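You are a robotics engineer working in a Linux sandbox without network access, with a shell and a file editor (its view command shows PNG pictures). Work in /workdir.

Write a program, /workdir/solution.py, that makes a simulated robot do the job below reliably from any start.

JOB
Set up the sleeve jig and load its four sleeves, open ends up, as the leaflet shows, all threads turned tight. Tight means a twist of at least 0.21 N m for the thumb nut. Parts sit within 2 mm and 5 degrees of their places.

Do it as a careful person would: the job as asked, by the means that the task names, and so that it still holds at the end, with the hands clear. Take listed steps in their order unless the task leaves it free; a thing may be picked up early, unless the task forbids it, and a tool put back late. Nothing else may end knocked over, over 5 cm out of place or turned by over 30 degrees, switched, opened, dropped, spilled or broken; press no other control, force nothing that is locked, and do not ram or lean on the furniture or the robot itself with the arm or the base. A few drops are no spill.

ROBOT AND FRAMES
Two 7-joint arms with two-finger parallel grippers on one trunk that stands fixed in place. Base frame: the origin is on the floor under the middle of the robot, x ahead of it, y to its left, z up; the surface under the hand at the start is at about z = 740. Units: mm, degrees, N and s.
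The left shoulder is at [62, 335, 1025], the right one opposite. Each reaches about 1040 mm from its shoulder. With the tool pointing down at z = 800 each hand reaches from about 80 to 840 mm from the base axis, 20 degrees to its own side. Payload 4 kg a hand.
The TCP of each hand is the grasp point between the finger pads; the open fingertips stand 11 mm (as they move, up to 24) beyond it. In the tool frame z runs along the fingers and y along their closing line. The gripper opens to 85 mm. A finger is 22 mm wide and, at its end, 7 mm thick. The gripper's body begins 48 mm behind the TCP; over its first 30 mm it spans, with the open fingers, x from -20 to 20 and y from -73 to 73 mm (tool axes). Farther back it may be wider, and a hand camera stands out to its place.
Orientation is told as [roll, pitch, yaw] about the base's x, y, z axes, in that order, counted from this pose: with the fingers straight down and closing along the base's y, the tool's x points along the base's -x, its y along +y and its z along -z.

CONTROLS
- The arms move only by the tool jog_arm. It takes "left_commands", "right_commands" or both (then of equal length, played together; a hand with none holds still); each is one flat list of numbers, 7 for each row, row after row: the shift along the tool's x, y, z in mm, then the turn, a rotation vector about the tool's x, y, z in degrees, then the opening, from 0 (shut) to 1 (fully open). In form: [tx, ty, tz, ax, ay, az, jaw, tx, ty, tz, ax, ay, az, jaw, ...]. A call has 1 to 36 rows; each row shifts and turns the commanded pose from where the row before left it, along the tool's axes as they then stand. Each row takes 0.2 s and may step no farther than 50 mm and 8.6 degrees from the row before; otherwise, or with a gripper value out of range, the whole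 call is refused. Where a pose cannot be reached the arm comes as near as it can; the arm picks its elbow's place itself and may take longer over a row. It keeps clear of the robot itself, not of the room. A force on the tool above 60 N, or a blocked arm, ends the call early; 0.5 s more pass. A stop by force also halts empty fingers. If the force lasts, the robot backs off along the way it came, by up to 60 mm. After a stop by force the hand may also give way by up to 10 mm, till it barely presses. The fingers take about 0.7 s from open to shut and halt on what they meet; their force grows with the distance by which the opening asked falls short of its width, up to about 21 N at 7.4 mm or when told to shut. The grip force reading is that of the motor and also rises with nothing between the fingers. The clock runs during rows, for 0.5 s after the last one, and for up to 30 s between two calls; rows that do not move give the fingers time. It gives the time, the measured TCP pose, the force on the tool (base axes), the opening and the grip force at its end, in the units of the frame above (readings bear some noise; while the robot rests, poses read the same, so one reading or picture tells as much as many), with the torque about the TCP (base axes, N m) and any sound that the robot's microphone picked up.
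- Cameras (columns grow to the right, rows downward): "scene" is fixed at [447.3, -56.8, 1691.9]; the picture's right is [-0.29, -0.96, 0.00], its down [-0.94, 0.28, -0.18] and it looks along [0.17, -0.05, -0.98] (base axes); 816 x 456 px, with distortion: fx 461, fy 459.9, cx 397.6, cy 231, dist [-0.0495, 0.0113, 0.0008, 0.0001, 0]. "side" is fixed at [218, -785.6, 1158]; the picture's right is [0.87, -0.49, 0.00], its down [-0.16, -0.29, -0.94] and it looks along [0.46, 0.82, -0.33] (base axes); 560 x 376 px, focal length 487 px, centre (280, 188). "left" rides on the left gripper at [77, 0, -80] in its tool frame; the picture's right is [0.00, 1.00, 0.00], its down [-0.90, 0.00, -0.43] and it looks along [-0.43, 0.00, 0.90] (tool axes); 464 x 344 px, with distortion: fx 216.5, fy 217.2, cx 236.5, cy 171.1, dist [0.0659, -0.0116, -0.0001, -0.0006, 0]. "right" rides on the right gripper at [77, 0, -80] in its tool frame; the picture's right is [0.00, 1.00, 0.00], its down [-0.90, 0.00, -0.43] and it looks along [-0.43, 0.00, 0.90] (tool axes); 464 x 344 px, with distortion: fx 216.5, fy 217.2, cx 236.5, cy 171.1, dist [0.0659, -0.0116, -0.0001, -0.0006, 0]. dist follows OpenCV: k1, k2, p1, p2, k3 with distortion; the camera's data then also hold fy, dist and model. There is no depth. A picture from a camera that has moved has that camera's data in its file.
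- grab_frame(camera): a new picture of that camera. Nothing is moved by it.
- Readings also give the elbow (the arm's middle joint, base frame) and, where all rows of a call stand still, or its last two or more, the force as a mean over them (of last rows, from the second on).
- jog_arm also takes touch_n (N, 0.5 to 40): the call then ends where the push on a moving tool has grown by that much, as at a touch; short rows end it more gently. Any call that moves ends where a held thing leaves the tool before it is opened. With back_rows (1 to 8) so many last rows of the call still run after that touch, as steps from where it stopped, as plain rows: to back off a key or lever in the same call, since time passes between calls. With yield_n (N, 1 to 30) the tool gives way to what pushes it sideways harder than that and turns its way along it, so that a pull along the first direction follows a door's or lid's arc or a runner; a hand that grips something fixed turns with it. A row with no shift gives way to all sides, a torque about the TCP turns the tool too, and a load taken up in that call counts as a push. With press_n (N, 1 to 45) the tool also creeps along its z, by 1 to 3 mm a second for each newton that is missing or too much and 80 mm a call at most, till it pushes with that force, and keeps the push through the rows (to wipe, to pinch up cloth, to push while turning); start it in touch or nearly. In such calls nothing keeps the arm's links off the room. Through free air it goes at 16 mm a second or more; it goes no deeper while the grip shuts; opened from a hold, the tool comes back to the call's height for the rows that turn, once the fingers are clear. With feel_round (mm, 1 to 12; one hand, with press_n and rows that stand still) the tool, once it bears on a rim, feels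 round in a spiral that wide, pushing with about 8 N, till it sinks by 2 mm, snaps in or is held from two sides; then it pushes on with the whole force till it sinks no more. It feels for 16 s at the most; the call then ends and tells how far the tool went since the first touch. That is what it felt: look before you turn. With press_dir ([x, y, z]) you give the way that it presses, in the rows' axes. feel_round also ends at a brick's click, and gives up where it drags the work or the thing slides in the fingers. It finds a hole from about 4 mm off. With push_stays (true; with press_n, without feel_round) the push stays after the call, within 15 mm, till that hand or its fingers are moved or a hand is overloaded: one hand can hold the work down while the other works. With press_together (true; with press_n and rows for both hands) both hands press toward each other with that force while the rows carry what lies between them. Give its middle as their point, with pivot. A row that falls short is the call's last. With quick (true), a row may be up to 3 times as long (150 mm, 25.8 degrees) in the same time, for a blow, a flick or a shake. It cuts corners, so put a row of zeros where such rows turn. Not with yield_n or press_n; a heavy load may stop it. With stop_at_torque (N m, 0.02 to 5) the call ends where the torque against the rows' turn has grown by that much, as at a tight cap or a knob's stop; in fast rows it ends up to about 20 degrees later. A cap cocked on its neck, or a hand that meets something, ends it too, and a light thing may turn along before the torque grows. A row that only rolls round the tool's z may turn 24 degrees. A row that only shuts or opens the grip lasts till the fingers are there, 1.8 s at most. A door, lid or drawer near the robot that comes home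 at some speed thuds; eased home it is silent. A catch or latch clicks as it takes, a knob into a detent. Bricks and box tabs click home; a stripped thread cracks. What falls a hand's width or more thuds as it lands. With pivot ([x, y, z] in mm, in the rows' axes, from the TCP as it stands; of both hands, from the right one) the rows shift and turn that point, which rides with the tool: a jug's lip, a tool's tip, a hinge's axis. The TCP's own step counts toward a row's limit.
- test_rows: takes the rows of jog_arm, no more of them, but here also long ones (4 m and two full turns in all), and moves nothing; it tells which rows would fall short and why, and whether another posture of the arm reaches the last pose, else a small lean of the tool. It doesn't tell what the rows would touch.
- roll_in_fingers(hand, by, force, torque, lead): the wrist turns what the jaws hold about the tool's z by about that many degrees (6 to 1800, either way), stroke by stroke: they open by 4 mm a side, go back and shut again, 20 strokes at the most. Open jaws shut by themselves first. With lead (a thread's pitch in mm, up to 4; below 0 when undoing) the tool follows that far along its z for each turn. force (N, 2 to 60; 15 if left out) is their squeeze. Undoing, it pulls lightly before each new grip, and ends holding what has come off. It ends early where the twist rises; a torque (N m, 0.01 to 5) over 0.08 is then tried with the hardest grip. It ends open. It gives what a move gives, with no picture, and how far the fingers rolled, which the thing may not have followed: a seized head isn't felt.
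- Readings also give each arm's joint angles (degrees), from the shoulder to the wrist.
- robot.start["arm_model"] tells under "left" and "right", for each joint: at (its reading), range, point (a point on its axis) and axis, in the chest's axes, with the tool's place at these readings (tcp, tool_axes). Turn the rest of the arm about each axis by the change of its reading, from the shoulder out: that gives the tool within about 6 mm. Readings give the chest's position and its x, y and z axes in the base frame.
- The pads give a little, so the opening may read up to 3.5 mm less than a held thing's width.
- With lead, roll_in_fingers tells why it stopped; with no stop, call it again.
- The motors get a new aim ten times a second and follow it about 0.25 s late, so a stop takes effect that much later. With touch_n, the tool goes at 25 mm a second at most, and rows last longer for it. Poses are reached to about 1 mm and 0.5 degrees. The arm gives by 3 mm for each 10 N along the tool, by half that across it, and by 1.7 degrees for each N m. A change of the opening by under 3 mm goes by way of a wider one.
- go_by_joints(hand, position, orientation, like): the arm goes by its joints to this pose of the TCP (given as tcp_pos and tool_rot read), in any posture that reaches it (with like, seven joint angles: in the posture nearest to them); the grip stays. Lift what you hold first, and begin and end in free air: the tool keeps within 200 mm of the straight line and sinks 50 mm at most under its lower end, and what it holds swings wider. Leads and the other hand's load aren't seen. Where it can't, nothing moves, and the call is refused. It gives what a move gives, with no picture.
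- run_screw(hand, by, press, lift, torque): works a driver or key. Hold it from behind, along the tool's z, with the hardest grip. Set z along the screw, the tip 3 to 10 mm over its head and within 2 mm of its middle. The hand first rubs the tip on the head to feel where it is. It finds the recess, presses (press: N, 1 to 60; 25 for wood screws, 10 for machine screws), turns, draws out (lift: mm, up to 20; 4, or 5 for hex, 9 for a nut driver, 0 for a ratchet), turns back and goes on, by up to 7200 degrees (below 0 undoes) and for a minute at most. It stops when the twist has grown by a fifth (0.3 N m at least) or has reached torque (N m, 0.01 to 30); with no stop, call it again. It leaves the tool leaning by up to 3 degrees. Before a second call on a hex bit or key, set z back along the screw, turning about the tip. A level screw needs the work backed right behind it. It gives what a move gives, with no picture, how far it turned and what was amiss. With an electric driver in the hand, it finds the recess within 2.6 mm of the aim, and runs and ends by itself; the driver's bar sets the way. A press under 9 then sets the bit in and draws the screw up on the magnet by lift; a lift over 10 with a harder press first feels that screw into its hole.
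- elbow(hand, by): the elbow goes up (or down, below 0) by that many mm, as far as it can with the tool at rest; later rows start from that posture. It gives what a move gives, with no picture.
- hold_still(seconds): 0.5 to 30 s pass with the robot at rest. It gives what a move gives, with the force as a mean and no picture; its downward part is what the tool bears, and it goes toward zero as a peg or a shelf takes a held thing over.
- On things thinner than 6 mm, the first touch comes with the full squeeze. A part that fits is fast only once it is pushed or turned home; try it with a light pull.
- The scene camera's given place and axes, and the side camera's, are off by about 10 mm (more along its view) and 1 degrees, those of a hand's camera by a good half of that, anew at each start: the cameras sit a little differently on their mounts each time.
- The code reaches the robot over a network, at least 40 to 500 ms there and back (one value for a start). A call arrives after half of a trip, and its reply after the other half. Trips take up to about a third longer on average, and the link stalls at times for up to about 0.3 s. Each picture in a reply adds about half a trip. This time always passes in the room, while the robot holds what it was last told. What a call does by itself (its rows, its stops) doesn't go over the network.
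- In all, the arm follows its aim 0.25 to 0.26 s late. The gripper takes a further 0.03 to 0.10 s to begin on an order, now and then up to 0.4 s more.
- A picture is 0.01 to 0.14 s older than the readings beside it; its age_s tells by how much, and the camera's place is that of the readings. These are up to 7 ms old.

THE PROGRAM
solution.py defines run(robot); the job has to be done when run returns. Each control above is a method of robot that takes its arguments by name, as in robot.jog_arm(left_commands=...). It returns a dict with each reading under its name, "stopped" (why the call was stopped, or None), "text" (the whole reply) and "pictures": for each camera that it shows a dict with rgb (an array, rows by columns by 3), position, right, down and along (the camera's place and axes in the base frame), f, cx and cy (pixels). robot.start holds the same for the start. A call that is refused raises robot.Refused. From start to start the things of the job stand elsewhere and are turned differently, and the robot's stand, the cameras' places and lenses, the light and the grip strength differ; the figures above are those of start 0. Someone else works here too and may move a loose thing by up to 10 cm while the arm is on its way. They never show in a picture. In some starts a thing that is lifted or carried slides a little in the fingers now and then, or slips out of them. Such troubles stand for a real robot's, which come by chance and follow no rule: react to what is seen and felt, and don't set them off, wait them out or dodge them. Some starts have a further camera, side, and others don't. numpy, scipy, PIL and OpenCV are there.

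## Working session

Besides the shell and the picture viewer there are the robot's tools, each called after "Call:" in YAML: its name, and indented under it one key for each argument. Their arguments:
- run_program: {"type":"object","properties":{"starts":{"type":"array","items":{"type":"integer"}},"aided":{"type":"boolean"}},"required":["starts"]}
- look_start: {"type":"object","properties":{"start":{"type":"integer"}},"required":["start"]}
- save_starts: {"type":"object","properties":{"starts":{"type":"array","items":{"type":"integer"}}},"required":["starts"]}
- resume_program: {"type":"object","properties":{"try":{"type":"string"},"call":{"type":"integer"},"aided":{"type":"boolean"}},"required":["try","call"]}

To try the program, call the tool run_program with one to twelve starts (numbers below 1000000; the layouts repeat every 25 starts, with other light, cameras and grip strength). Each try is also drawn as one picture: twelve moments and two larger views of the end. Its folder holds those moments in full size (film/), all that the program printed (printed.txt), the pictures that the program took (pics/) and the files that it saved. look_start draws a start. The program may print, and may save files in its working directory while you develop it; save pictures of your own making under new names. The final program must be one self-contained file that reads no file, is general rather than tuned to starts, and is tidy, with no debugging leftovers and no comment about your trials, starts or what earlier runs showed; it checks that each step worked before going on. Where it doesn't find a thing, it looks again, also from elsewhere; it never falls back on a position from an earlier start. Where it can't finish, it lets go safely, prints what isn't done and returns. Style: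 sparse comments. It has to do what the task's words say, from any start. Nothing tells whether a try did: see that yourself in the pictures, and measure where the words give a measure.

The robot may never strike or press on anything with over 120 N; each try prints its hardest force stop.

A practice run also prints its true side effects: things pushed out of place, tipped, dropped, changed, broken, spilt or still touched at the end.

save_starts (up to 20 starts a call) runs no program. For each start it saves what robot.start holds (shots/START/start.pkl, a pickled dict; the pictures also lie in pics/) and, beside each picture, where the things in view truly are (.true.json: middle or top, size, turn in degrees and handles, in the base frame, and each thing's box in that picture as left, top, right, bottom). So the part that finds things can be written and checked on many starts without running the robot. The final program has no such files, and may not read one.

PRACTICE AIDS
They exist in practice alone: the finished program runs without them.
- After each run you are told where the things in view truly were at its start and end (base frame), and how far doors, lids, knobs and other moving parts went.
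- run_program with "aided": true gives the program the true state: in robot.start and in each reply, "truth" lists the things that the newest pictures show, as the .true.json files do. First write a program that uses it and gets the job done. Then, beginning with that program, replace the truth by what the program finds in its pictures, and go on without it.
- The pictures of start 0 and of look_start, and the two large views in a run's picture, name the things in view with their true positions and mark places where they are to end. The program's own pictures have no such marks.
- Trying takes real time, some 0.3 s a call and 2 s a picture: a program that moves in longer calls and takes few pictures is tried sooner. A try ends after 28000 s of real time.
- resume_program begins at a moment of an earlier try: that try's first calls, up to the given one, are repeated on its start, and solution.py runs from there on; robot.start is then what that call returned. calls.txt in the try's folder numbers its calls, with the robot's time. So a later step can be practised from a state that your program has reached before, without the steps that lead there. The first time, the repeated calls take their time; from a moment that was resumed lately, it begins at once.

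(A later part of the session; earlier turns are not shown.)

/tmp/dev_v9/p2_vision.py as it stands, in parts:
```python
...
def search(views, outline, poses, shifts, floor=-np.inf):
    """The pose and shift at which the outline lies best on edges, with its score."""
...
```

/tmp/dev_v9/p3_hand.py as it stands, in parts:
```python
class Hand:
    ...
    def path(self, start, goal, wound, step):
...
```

Call:
run_program:
  starts: [4022,4023,4024,4000,4001,4002,4003,4004,4007,4008,4009,4010]

```text
start 4022: the program ran to its end; ended at 738 s after 258 calls; force stops 0; side effects: none; picture: runs/029_start4022/film.png
truly, at the start (base frame, mm): blue nest middle [430.0, -64.0, 753.0], turned 165.0 degrees; aluminium sleeve middle [593.0, -315.0, 778.0], turned 90.0 degrees; red nest middle [499.0, -118.0, 753.0], turned -129.0 degrees; copper sleeve middle [593.0, -275.0, 778.0], turned 90.0 degrees; blue nest middle [687.0, 157.0, 753.0], turned 139.0 degrees; aluminium sleeve middle [637.0, -275.0, 778.0], turned 90.0 degrees; red nest middle [695.0, -54.0, 753.0], turned 57.0 degrees; copper sleeve middle [637.0, -315.0, 778.0], turned 90.0 degrees; guide bridge middle [740.0, -70.0, 759.0], turned -90.0 degrees; thumb nut middle [465.0, 15.0, 748.0], turned -118.0 degrees; thumb nut middle [669.0, 207.0, 748.0], turned -70.0 degrees
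truly, at the end (base frame, mm): blue nest middle [605.0, -100.0, 786.0], turned -179.0 degrees; aluminium sleeve middle [605.0, -100.0, 813.0], turned 105.0 degrees; red nest middle [605.0, -144.0, 786.0], turned -23.0 degrees; copper sleeve middle [605.0, -41.0, 813.0], turned 105.0 degrees; blue nest middle [605.0, 4.0, 786.0], turned 125.0 degrees; aluminium sleeve middle [605.0, 4.0, 813.0], turned 120.0 degrees; red nest middle [605.0, -40.0, 786.0], turned 40.0 degrees; copper sleeve middle [605.0, -145.0, 813.0], turned 105.0 degrees; guide bridge middle [606.0, -70.0, 814.0], turned -90.0 degrees; thumb nut middle [605.0, -198.0, 827.0], turned 92.0 degrees; thumb nut middle [605.0, 58.0, 827.0], turned -135.0 degrees; gripper body middle [598.0, -465.0, 769.0], turned -90.0 degrees; centring bush middle [545.0, -610.0, 749.0], turned 90.0 degrees; gripper body middle [598.0, -545.0, 769.0], turned -90.0 degrees; centring bush middle [600.0, -610.0, 749.0], turned 90.0 degrees
The jig is set up and loaded.

start 4023: the program ran to its end; ended at 787 s after 266 calls; force stops 0; side effects: none; picture: runs/029_start4023/film.png
truly, at the start (base frame, mm): blue nest middle [739.0, -127.0, 753.0], turned 148.0 degrees; aluminium sleeve middle [543.0, -315.0, 778.0], turned 90.0 degrees; red nest middle [332.0, 133.0, 753.0], turned 3.0 degrees; copper sleeve middle [543.0, -275.0, 778.0], turned 90.0 degrees; blue nest middle [484.0, 288.0, 753.0], turned -146.0 degrees; aluminium sleeve middle [587.0, -275.0, 778.0], turned 90.0 degrees; red nest middle [736.0, 135.0, 753.0], turned -33.0 degrees; copper sleeve middle [587.0, -315.0, 778.0], turned 90.0 degrees; guide bridge middle [690.0, -70.0, 759.0], turned -90.0 degrees; thumb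 nut middle [622.0, 126.0, 748.0], turned 70.0 degrees; thumb nut middle [388.0, -37.0, 748.0], turned 151.0 degrees
truly, at the end (base frame, mm): blue nest middle [555.0, -100.0, 786.0], turned 164.0 degrees; aluminium sleeve middle [555.0, -100.0, 813.0], turned 120.0 degrees; red nest middle [555.0, -144.0, 786.0], turned -48.0 degrees; copper sleeve middle [555.0, -40.0, 813.0], turned 120.0 degrees; blue nest middle [555.0, 4.0, 786.0], turned -175.0 degrees; aluminium sleeve middle [555.0, 4.0, 813.0], turned 120.0 degrees; red nest middle [555.0, -40.0, 786.0], turned -35.0 degrees; copper sleeve middle [555.0, -144.0, 813.0], turned 105.0 degrees; guide bridge middle [556.0, -69.0, 814.0], turned -90.0 degrees; thumb nut middle [555.0, 58.0, 827.0], turned 6.0 degrees; thumb nut middle [555.0, -198.0, 827.0], turned 0.0 degrees; gripper body middle [548.0, -465.0, 769.0], turned -90.0 degrees; centring bush middle [495.0, -610.0, 749.0], turned 90.0 degrees; gripper body middle [548.0, -545.0, 769.0], turned -90.0 degrees; centring bush middle [550.0, -610.0, 749.0], turned 90.0 degrees
red nest 74 mm right of the middle: the fingers missed the red nest
The jig is set up and loaded.

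start 4024: the program ran to its end; ended at 775 s after 273 calls; force stops 0; side effects: none; picture: runs/029_start4024/film.png
truly, at the start (base frame, mm): blue nest middle [708.0, 212.0, 753.0], turned -14.0 degrees; aluminium sleeve middle [543.0, -365.0, 778.0], turned 90.0 degrees; red nest middle [619.0, 56.0, 753.0], turned -2.0 degrees; copper sleeve middle [543.0, -325.0, 778.0], turned 90.0 degrees; blue nest middle [546.0, 250.0, 753.0], turned -80.0 degrees; aluminium sleeve middle [587.0, -325.0, 778.0], turned 90.0 degrees; red nest middle [407.0, 57.0, 753.0], turned 16.0 degrees; copper sleeve middle [587.0, -365.0, 778.0], turned 90.0 degrees; guide bridge middle [671.0, -200.0, 758.0], turned -88.0 degrees; thumb nut middle [702.0, 47.0, 748.0], turned -88.0 degrees; thumb nut middle [516.0, 135.0, 748.0], turned -39.0 degrees; gripper body middle [548.0, -515.0, 769.0], turned -90.0 degrees; leaflet middle [862.0, -32.0, 873.0], turned -89.0 degrees
truly, at the end (base frame, mm): blue nest middle [555.0, -150.0, 786.0], turned -36.0 degrees; aluminium sleeve middle [555.0, -150.0, 813.0], turned 120.0 degrees; red nest middle [555.0, -89.0, 786.0], turned -2.0 degrees; copper sleeve middle [555.0, -89.0, 813.0], turned 120.0 degrees; blue nest middle [555.0, -46.0, 786.0], turned -110.0 degrees; aluminium sleeve middle [555.0, -45.0, 813.0], turned 120.0 degrees; red nest middle [555.0, -194.0, 786.0], turned -30.0 degrees; copper sleeve middle [556.0, -194.0, 813.0], turned 105.0 degrees; guide bridge middle [555.0, -119.0, 814.0], turned -90.0 degrees; thumb nut middle [555.0, -248.0, 827.0], turned 103.0 degrees; thumb nut middle [555.0, 8.0, 827.0], turned -145.0 degrees; gripper body middle [548.0, -515.0, 769.0], turned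 -90.0 degrees; gripper body middle [548.0, -595.0, 769.0], turned -90.0 degrees; centring bush middle [495.0, -660.0, 749.0], turned 90.0 degrees; centring bush middle [550.0, -660.0, 749.0], turned 90.0 degrees
The jig is set up and loaded.

start 4000: the program ran to its end; ended at 713 s after 253 calls; force stops 0; side effects: none; picture: runs/029_start4000/film.png
truly, at the start (base frame, mm): blue nest middle [694.0, -110.0, 753.0], turned -33.0 degrees; aluminium sleeve middle [593.0, -415.0, 778.0], turned 90.0 degrees; red nest middle [731.0, 43.0, 753.0], turned -24.0 degrees; copper sleeve middle [593.0, -375.0, 778.0], turned 90.0 degrees; blue nest middle [783.0, -158.0, 753.0], turned 166.0 degrees; aluminium sleeve middle [637.0, -375.0, 778.0], turned 90.0 degrees; red nest middle [583.0, 19.0, 753.0], turned 153.0 degrees; copper sleeve middle [637.0, -415.0, 778.0], turned 90.0 degrees; guide bridge middle [740.0, -170.0, 759.0], turned -90.0 degrees; thumb nut middle [600.0, 114.0, 748.0], turned 58.0 degrees; thumb nut middle [413.0, -124.0, 748.0], turned 79.0 degrees
truly, at the end (base frame, mm): blue nest middle [605.0, -96.0, 786.0], turned -33.0 degrees; aluminium sleeve middle [606.0, -200.0, 813.0], turned 120.0 degrees; red nest middle [605.0, -244.0, 786.0], turned -24.0 degrees; copper sleeve middle [605.0, -140.0, 813.0], turned 120.0 degrees; blue nest middle [605.0, -200.0, 786.0], turned 167.0 degrees; aluminium sleeve middle [605.0, -95.0, 813.0], turned 120.0 degrees; red nest middle [605.0, -140.0, 786.0], turned 124.0 degrees; copper sleeve middle [605.0, -244.0, 813.0], turned 105.0 degrees; guide bridge middle [605.0, -169.0, 814.0], turned -90.0 degrees; thumb nut middle [605.0, -42.0, 827.0], turned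 -64.0 degrees; thumb nut middle [605.0, -298.0, 827.0], turned 33.0 degrees; gripper body middle [598.0, -565.0, 769.0], turned -90.0 degrees; gripper body middle [598.0, -645.0, 769.0], turned -90.0 degrees; centring bush middle [545.0, -710.0, 749.0], turned 90.0 degrees
The jig is set up and loaded.

start 4001: the program ran to its end; ended at 779 s after 264 calls; force stops 0; side effects: none; picture: runs/029_start4001/film.png
truly, at the start (base frame, mm): blue nest middle [423.0, -256.0, 753.0], turned -1.0 degrees; aluminium sleeve middle [543.0, -465.0, 778.0], turned 90.0 degrees; red nest middle [754.0, 76.0, 753.0], turned 18.0 degrees; copper sleeve middle [543.0, -425.0, 778.0], turned 90.0 degrees; blue nest middle [449.0, 6.0, 753.0], turned -12.0 degrees; aluminium sleeve middle [587.0, -425.0, 778.0], turned 90.0 degrees; red nest middle [677.0, 15.0, 753.0], turned 83.0 degrees; copper sleeve middle [587.0, -465.0, 778.0], turned 90.0 degrees; guide bridge middle [677.0, -237.0, 759.0], turned -90.0 degrees; thumb nut middle [502.0, 179.0, 748.0], turned -150.0 degrees; thumb nut middle [441.0, -185.0, 748.0], turned -30.0 degrees; gripper body middle [548.0, -615.0, 769.0], turned -90.0 degrees; gripper body middle [548.0, -695.0, 769.0], turned -90.0 degrees; leaflet middle [869.0, -265.0, 873.0], turned -90.0 degrees; centring bush middle [550.0, -760.0, 749.0], turned 90.0 degrees; centring bush middle [495.0, -760.0, 749.0], turned 90.0 degrees
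truly, at the end (base frame, mm): blue nest middle [555.0, -250.0, 786.0], turned -1.0 degrees; aluminium sleeve middle [555.0, -251.0, 813.0], turned 120.0 degrees; red nest middle [555.0, -294.0, 786.0], turned 17.0 degrees; copper sleeve middle [556.0, -190.0, 813.0], turned 120.0 degrees; blue nest middle [555.0, -146.0, 786.0], turned -30.0 degrees; aluminium sleeve middle [554.0, -145.0, 813.0], turned 120.0 degrees; red nest middle [555.0, -190.0, 786.0], turned 68.0 degrees; copper sleeve middle [556.0, -294.0, 813.0], turned 105.0 degrees; guide bridge middle [555.0, -220.0, 814.0], turned -90.0 degrees; thumb nut middle [555.0, -92.0, 827.0], turned 88.0 degrees; thumb nut middle [555.0, -348.0, 827.0], turned 89.0 degrees; gripper body middle [548.0, -615.0, 769.0], turned -90.0 degrees; gripper body middle [548.0, -695.0, 769.0], turned -90.0 degrees; centring bush middle [495.0, -760.0, 749.0], turned 90.0 degrees
blue nest 74 mm left of the middle: the fingers missed the blue nest
The jig is set up and loaded.

start 4002: the program ran to its end; ended at 794 s after 263 calls; force stops 0; side effects: none; picture: runs/029_start4002/film.png
truly, at the start (base frame, mm): blue nest middle [662.0, -26.0, 753.0], turned 170.0 degrees; aluminium sleeve middle [543.0, -465.0, 778.0], turned 90.0 degrees; red nest middle [443.0, -168.0, 753.0], turned 79.0 degrees; copper sleeve middle [543.0, -425.0, 778.0], turned 90.0 degrees; blue nest middle [499.0, 170.0, 753.0], turned 180.0 degrees; aluminium sleeve middle [587.0, -425.0, 778.0], turned 90.0 degrees; red nest middle [493.0, -32.0, 753.0], turned -12.0 degrees; copper sleeve middle [587.0, -465.0, 778.0], turned 90.0 degrees; guide bridge middle [675.0, -221.0, 759.0], turned -99.0 degrees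; thumb nut middle [485.0, 14.0, 748.0], turned -15.0 degrees; thumb nut middle [434.0, -29.0, 748.0], turned 174.0 degrees; leaflet middle [846.0, -215.0, 873.0], turned -86.0 degrees
truly, at the end (base frame, mm): blue nest middle [555.0, -250.0, 786.0], turned 155.0 degrees; aluminium sleeve middle [555.0, -249.0, 813.0], turned 120.0 degrees; red nest middle [555.0, -294.0, 786.0], turned 65.0 degrees; copper sleeve middle [555.0, -189.0, 813.0], turned 120.0 degrees; blue nest middle [555.0, -146.0, 786.0], turned 158.0 degrees; aluminium sleeve middle [555.0, -146.0, 813.0], turned 120.0 degrees; red nest middle [555.0, -190.0, 786.0], turned 3.0 degrees; copper sleeve middle [555.0, -294.0, 813.0], turned 105.0 degrees; guide bridge middle [555.0, -219.0, 814.0], turned -90.0 degrees; thumb nut middle [555.0, -92.0, 827.0], turned -140.0 degrees; thumb nut middle [555.0, -348.0, 827.0], turned -19.0 degrees; gripper body middle [548.0, -615.0, 769.0], turned -90.0 degrees; gripper body middle [548.0, -695.0, 769.0], turned -90.0 degrees; centring bush middle [495.0, -760.0, 749.0], turned 90.0 degrees
blue nest 74 mm left of the middle: the blue nest slipped out of the fingers
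The jig is set up and loaded.

start 4003: the program ran to its end; ended at 838 s after 255 calls; force stops 0; side effects: none; picture: runs/029_start4003/film.png
truly, at the start (base frame, mm): blue nest middle [661.0, 79.0, 753.0], turned -100.0 degrees; aluminium sleeve middle [643.0, -415.0, 778.0], turned 90.0 degrees; red nest middle [841.0, 2.0, 753.0], turned 49.0 degrees; copper sleeve middle [643.0, -375.0, 778.0], turned 90.0 degrees; blue nest middle [721.0, 40.0, 753.0], turned 33.0 degrees; aluminium sleeve middle [687.0, -375.0, 778.0], turned 90.0 degrees; red nest middle [668.0, 31.0, 753.0], turned -135.0 degrees; copper sleeve middle [687.0, -415.0, 778.0], turned 90.0 degrees; guide bridge middle [789.0, -154.0, 759.0], turned -92.0 degrees; thumb nut middle [611.0, 42.0, 748.0], turned 104.0 degrees; thumb nut middle [519.0, -202.0, 748.0], turned 98.0 degrees
truly, at the end (base frame, mm): blue nest middle [655.0, -96.0, 786.0], turned -116.0 degrees; aluminium sleeve middle [655.0, -200.0, 813.0], turned 105.0 degrees; red nest middle [655.0, -244.0, 786.0], turned 35.0 degrees; copper sleeve middle [655.0, -140.0, 813.0], turned 104.0 degrees; blue nest middle [655.0, -200.0, 786.0], turned 18.0 degrees; aluminium sleeve middle [656.0, -96.0, 813.0], turned 120.0 degrees; red nest middle [655.0, -140.0, 786.0], turned -150.0 degrees; copper sleeve middle [656.0, -244.0, 813.0], turned 104.0 degrees; guide bridge middle [655.0, -170.0, 814.0], turned -90.0 degrees; thumb nut middle [655.0, -42.0, 827.0], turned -20.0 degrees; thumb nut middle [655.0, -298.0, 827.0], turned 19.0 degrees; gripper body middle [648.0, -565.0, 769.0], turned -90.0 degrees
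The jig is set up and loaded.

start 4004: the program ran to its end; ended at 709 s after 241 calls; force stops 0; side effects: none; picture: runs/029_start4004/film.png
truly, at the start (base frame, mm): blue nest middle [787.0, -147.0, 753.0], turned -136.0 degrees; aluminium sleeve middle [593.0, -465.0, 778.0], turned 90.0 degrees; red nest middle [724.0, 8.0, 753.0], turned -164.0 degrees; copper sleeve middle [593.0, -425.0, 778.0], turned 90.0 degrees; blue nest middle [746.0, 119.0, 753.0], turned 82.0 degrees; aluminium sleeve middle [637.0, -425.0, 778.0], turned 90.0 degrees; red nest middle [606.0, -18.0, 753.0], turned 52.0 degrees; copper sleeve middle [637.0, -465.0, 778.0], turned 90.0 degrees; guide bridge middle [740.0, -220.0, 759.0], turned -90.0 degrees; thumb nut middle [486.0, -55.0, 748.0], turned 8.0 degrees; thumb nut middle [468.0, -137.0, 748.0], turned 107.0 degrees
truly, at the end (base frame, mm): blue nest middle [605.0, -250.0, 786.0], turned -136.0 degrees; aluminium sleeve middle [606.0, -250.0, 813.0], turned 105.0 degrees; red nest middle [605.0, -189.0, 786.0], turned 166.0 degrees; copper sleeve middle [605.0, -189.0, 814.0], turned 120.0 degrees; blue nest middle [605.0, -146.0, 786.0], turned 21.0 degrees; aluminium sleeve middle [605.0, -146.0, 813.0], turned 120.0 degrees; red nest middle [605.0, -294.0, 786.0], turned 8.0 degrees; copper sleeve middle [606.0, -294.0, 813.0], turned 105.0 degrees; guide bridge middle [605.0, -221.0, 814.0], turned -90.0 degrees; thumb nut middle [605.0, -92.0, 827.0], turned -103.0 degrees; thumb nut middle [605.0, -348.0, 827.0], turned -99.0 degrees; gripper body middle [598.0, -615.0, 769.0], turned -90.0 degrees
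The jig is set up and loaded.

start 4007: the program ran to its end; ended at 711 s after 244 calls; force stops 0; side effects: none; picture: runs/029_start4007/film.png
truly, at the start (base frame, mm): blue nest middle [642.0, -172.0, 753.0], turned 52.0 degrees; aluminium sleeve middle [543.0, -415.0, 778.0], turned 90.0 degrees; red nest middle [474.0, -117.0, 753.0], turned 113.0 degrees; copper sleeve middle [543.0, -375.0, 778.0], turned 90.0 degrees; blue nest middle [487.0, 92.0, 753.0], turned -44.0 degrees; aluminium sleeve middle [587.0, -375.0, 778.0], turned 90.0 degrees; red nest middle [351.0, -26.0, 753.0], turned -60.0 degrees; copper sleeve middle [587.0, -415.0, 778.0], turned 90.0 degrees; guide bridge middle [705.0, -151.0, 759.0], turned -90.0 degrees; thumb nut middle [721.0, 70.0, 748.0], turned -27.0 degrees; thumb nut middle [544.0, 179.0, 748.0], turned -125.0 degrees
truly, at the end (base frame, mm): blue nest middle [555.0, -200.0, 786.0], turned 52.0 degrees; aluminium sleeve middle [555.0, -200.0, 813.0], turned 120.0 degrees; red nest middle [555.0, -244.0, 786.0], turned 114.0 degrees; copper sleeve middle [555.0, -140.0, 813.0], turned 120.0 degrees; blue nest middle [555.0, -96.0, 786.0], turned -59.0 degrees; aluminium sleeve middle [556.0, -96.0, 813.0], turned 120.0 degrees; red nest middle [555.0, -140.0, 786.0], turned -90.0 degrees; copper sleeve middle [555.0, -243.0, 813.0], turned 105.0 degrees; guide bridge middle [555.0, -170.0, 814.0], turned -90.0 degrees; thumb nut middle [555.0, -298.0, 827.0], turned 164.0 degrees; thumb nut middle [555.0, -42.0, 827.0], turned 110.0 degrees; gripper body middle [548.0, -565.0, 769.0], turned -90.0 degrees; gripper body middle [548.0, -645.0, 769.0], turned -90.0 degrees; centring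 bush middle [495.0, -710.0, 749.0], turned 90.0 degrees; centring bush middle [550.0, -710.0, 749.0], turned 90.0 degrees
The jig is set up and loaded.

start 4008: the program ran to its end; ended at 906 s after 313 calls; force stops 0; side effects: none; picture: runs/029_start4008/film.png
truly, at the start (base frame, mm): blue nest middle [664.0, 63.0, 753.0], turned 175.0 degrees; aluminium sleeve middle [643.0, -415.0, 778.0], turned 90.0 degrees; red nest middle [577.0, 171.0, 753.0], turned -76.0 degrees; copper sleeve middle [643.0, -375.0, 778.0], turned 90.0 degrees; blue nest middle [518.0, -72.0, 753.0], turned 46.0 degrees; aluminium sleeve middle [687.0, -375.0, 778.0], turned 90.0 degrees; red nest middle [453.0, -5.0, 753.0], turned 70.0 degrees; copper sleeve middle [687.0, -415.0, 778.0], turned 90.0 degrees; guide bridge middle [753.0, -84.0, 754.0], turned -84.0 degrees; thumb nut middle [835.0, -196.0, 748.0], turned -103.0 degrees; thumb nut middle [522.0, 211.0, 748.0], turned -117.0 degrees
truly, at the end (base frame, mm): blue nest middle [655.0, -96.0, 786.0], turned 160.0 degrees; aluminium sleeve middle [655.0, -200.0, 813.0], turned 105.0 degrees; red nest middle [655.0, -140.0, 786.0], turned -105.0 degrees; copper sleeve middle [655.0, -140.0, 813.0], turned 106.0 degrees; blue nest middle [655.0, -200.0, 786.0], turned 31.0 degrees; aluminium sleeve middle [655.0, -96.0, 813.0], turned 120.0 degrees; red nest middle [655.0, -243.0, 786.0], turned 40.0 degrees; copper sleeve middle [655.0, -243.0, 814.0], turned 105.0 degrees; guide bridge middle [655.0, -170.0, 814.0], turned -90.0 degrees; thumb nut middle [655.0, -298.0, 827.0], turned 89.0 degrees; thumb nut middle [655.0, -42.0, 827.0], turned 128.0 degrees; gripper body middle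 [648.0, -565.0, 769.0], turned -90.0 degrees
The jig is set up and loaded.

start 4009: the program ran to its end; ended at 816 s after 291 calls; force stops 0; side effects: none; picture: runs/029_start4009/film.png
truly, at the start (base frame, mm): blue nest middle [614.0, 179.0, 753.0], turned -80.0 degrees; aluminium sleeve middle [593.0, -365.0, 778.0], turned 90.0 degrees; red nest middle [681.0, -18.0, 753.0], turned -83.0 degrees; copper sleeve middle [593.0, -325.0, 778.0], turned 90.0 degrees; blue nest middle [505.0, -6.0, 753.0], turned 86.0 degrees; aluminium sleeve middle [637.0, -325.0, 778.0], turned 90.0 degrees; red nest middle [674.0, 68.0, 753.0], turned -61.0 degrees; copper sleeve middle [637.0, -365.0, 778.0], turned 90.0 degrees; guide bridge middle [740.0, -101.0, 759.0], turned -86.0 degrees; thumb nut middle [697.0, 170.0, 748.0], turned -37.0 degrees; thumb nut middle [537.0, 254.0, 748.0], turned 105.0 degrees; leaflet middle [924.0, -120.0, 873.0], turned -90.0 degrees; gripper body middle [598.0, -515.0, 769.0], turned -90.0 degrees
truly, at the end (base frame, mm): blue nest middle [605.0, -149.0, 786.0], turned -56.0 degrees; aluminium sleeve middle [605.0, -149.0, 813.0], turned 105.0 degrees; red nest middle [605.0, -193.0, 786.0], turned -83.0 degrees; copper sleeve middle [605.0, -90.0, 813.0], turned 120.0 degrees; blue nest middle [605.0, -46.0, 786.0], turned 86.0 degrees; aluminium sleeve middle [605.0, -46.0, 813.0], turned 120.0 degrees; red nest middle [605.0, -90.0, 786.0], turned -91.0 degrees; copper sleeve middle [605.0, -193.0, 814.0], turned 105.0 degrees; guide bridge middle [606.0, -120.0, 814.0], turned -90.0 degrees; thumb nut middle [605.0, -248.0, 827.0], turned 141.0 degrees; thumb nut middle [605.0, 8.0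, 827.0], turned 41.0 degrees; gripper body middle [598.0, -515.0, 769.0], turned -90.0 degrees; gripper body middle [598.0, -595.0, 769.0], turned -90.0 degrees
blue nest 74 mm left of the middle: the blue nest slipped out of the fingers
The jig is set up and loaded.

start 4010: the program ran to its end; ended at 746 s after 231 calls; force stops 0; side effects: none; picture: runs/029_start4010/film.png
truly, at the start (base frame, mm): blue nest middle [342.0, -98.0, 753.0], turned -51.0 degrees; aluminium sleeve middle [543.0, -415.0, 778.0], turned 90.0 degrees; red nest middle [679.0, 158.0, 753.0], turned -69.0 degrees; copper sleeve middle [543.0, -375.0, 778.0], turned 90.0 degrees; blue nest middle [730.0, 153.0, 753.0], turned -123.0 degrees; aluminium sleeve middle [587.0, -375.0, 778.0], turned 90.0 degrees; red nest middle [459.0, -56.0, 753.0], turned 60.0 degrees; copper sleeve middle [587.0, -415.0, 778.0], turned 90.0 degrees; guide bridge middle [696.0, -244.0, 758.0], turned -84.0 degrees; thumb nut middle [635.0, 84.0, 748.0], turned 146.0 degrees; thumb nut middle [444.0, -188.0, 748.0], turned 155.0 degrees; gripper body middle [548.0, -565.0, 769.0], turned -90.0 degrees
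truly, at the end (base frame, mm): blue nest middle [555.0, -200.0, 786.0], turned -96.0 degrees; aluminium sleeve middle [554.0, -200.0, 813.0], turned 120.0 degrees; red nest middle [555.0, -140.0, 786.0], turned -85.0 degrees; copper sleeve middle [555.0, -140.0, 813.0], turned 120.0 degrees; blue nest middle [555.0, -96.0, 786.0], turned -154.0 degrees; aluminium sleeve middle [555.0, -96.0, 813.0], turned 120.0 degrees; red nest middle [555.0, -244.0, 786.0], turned 30.0 degrees; copper sleeve middle [555.0, -244.0, 813.0], turned 105.0 degrees; guide bridge middle [555.0, -170.0, 814.0], turned -90.0 degrees; thumb nut middle [555.0, -42.0, 827.0], turned 39.0 degrees; thumb nut middle [555.0, -298.0, 827.0], turned -16.0 degrees; gripper body middle [548.0, -565.0, 769.0], turned -90.0 degrees; gripper body middle [548.0, -645.0, 769.0], turned -90.0 degrees; centring bush middle [495.0, -710.0, 749.0], turned 90.0 degrees; centring bush middle [550.0, -710.0, 749.0], turned 90.0 degrees
The jig is set up and loaded.
```

```bash
cd /workdir; cmp solution.py /tmp/solution_029.py && echo same as 029; cmp solution.py runs/029_start4010/solution.py && echo same as tried; ls runs | grep ^029; ls runs/029_start4010 runs/029_start4010/pics | tail -12; tail -12 runs/029_start4010/calls.txt | cut -c1-200
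```

```text
same as 029
same as tried
029_start4000
029_start4001
029_start4002
029_start4003
029_start4004
029_start4007
029_start4008
029_start4009
029_start4010
029_start4022
029_start4023
029_start4024
244_right.json
244_right.png
249_right.json
249_right.png
251_right.json
251_right.png
259_right.json
259_right.png
261_right.json
261_right.png
266_right.json
266_right.png
220 721.9 s jog_arm
221 724.2 s jog_arm
222 728.4 s jog_arm
223 728.6 s grab_frame
224 730.1 s jog_arm
225 730.4 s grab_frame
226 731.9 s jog_arm
227 736.0 s jog_arm
228 737.2 s jog_arm
229 739.3 s jog_arm
230 739.6 s grab_frame
231 746.0 s jog_arm
```

View /workdir/runs/029_start4009/film.png

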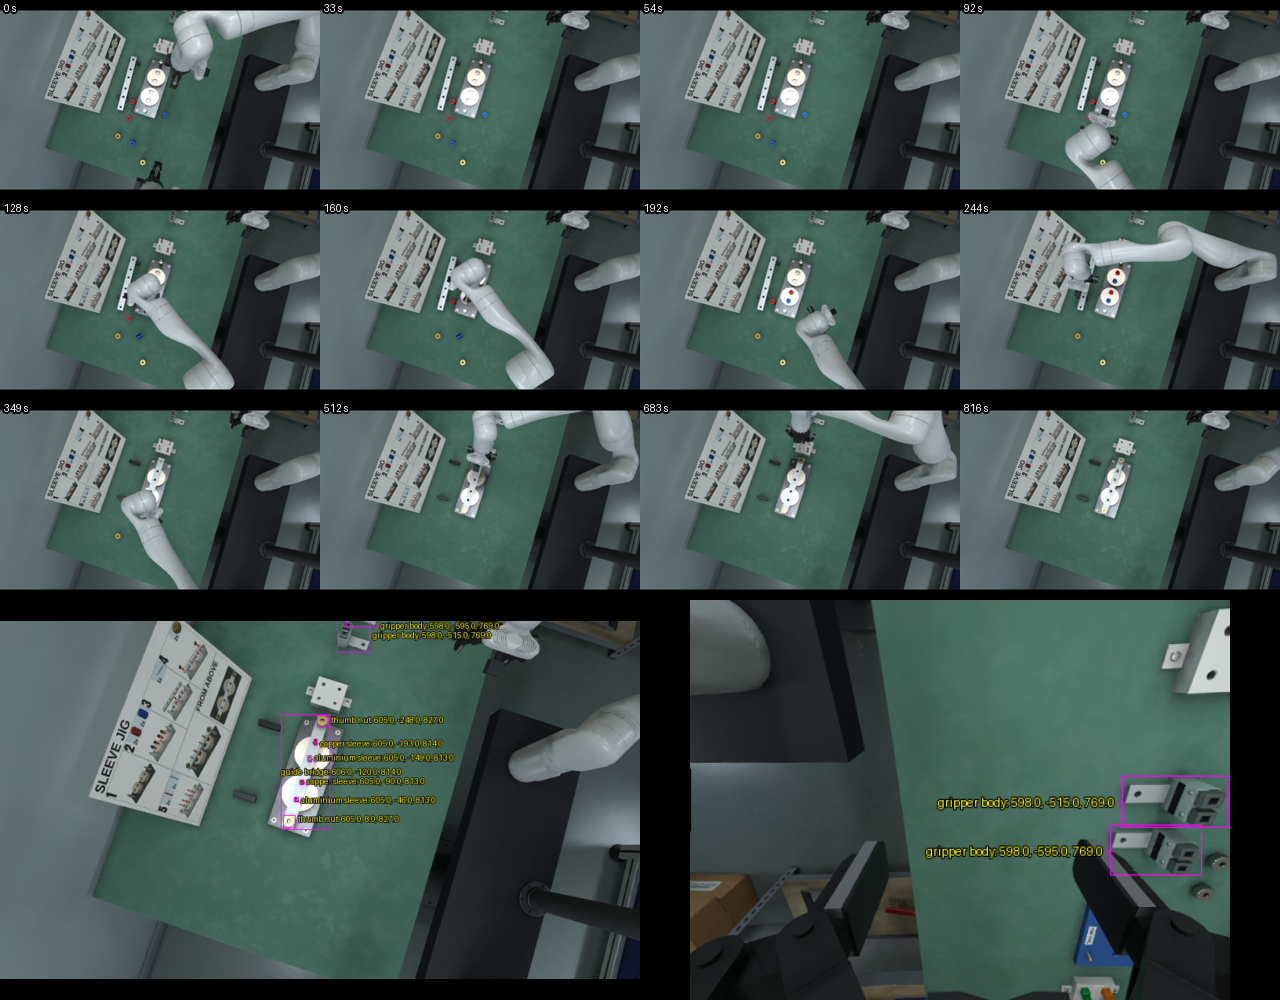

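```bash
cd /workdir; cat > /tmp/m1.py <<'E'
import glob,sys,cv2,numpy as np,re,os
ims=[]
for d in sorted(glob.glob(f'/workdir/runs/{sys.argv[1]}_*')):
    p=sorted((f for f in glob.glob(d+'/pics/*.png') if re.search(r'_(left|right)\.png$',f)),key=lambda f:int(os.path.basename(f).split('_')[0]))
    im=cv2.imread(p[-1]); im=cv2.resize(im[70:290,20:444],None,fx=1.25,fy=1.25,interpolation=cv2.INTER_CUBIC)
    cv2.putText(im,d[-4:]+' '+os.path.basename(p[-1]),(4,16),0,0.55,(0,255,255),2); ims.append(im)
while len(ims)%3: ims.append(0*ims[0])
cv2.imwrite('/tmp/ends.png',np.vstack([np.hstack(ims[i:i+3]) for i in range(0,len(ims),3)]))
E
python3 /tmp/m1.py 029
```

```text
(no output)
```

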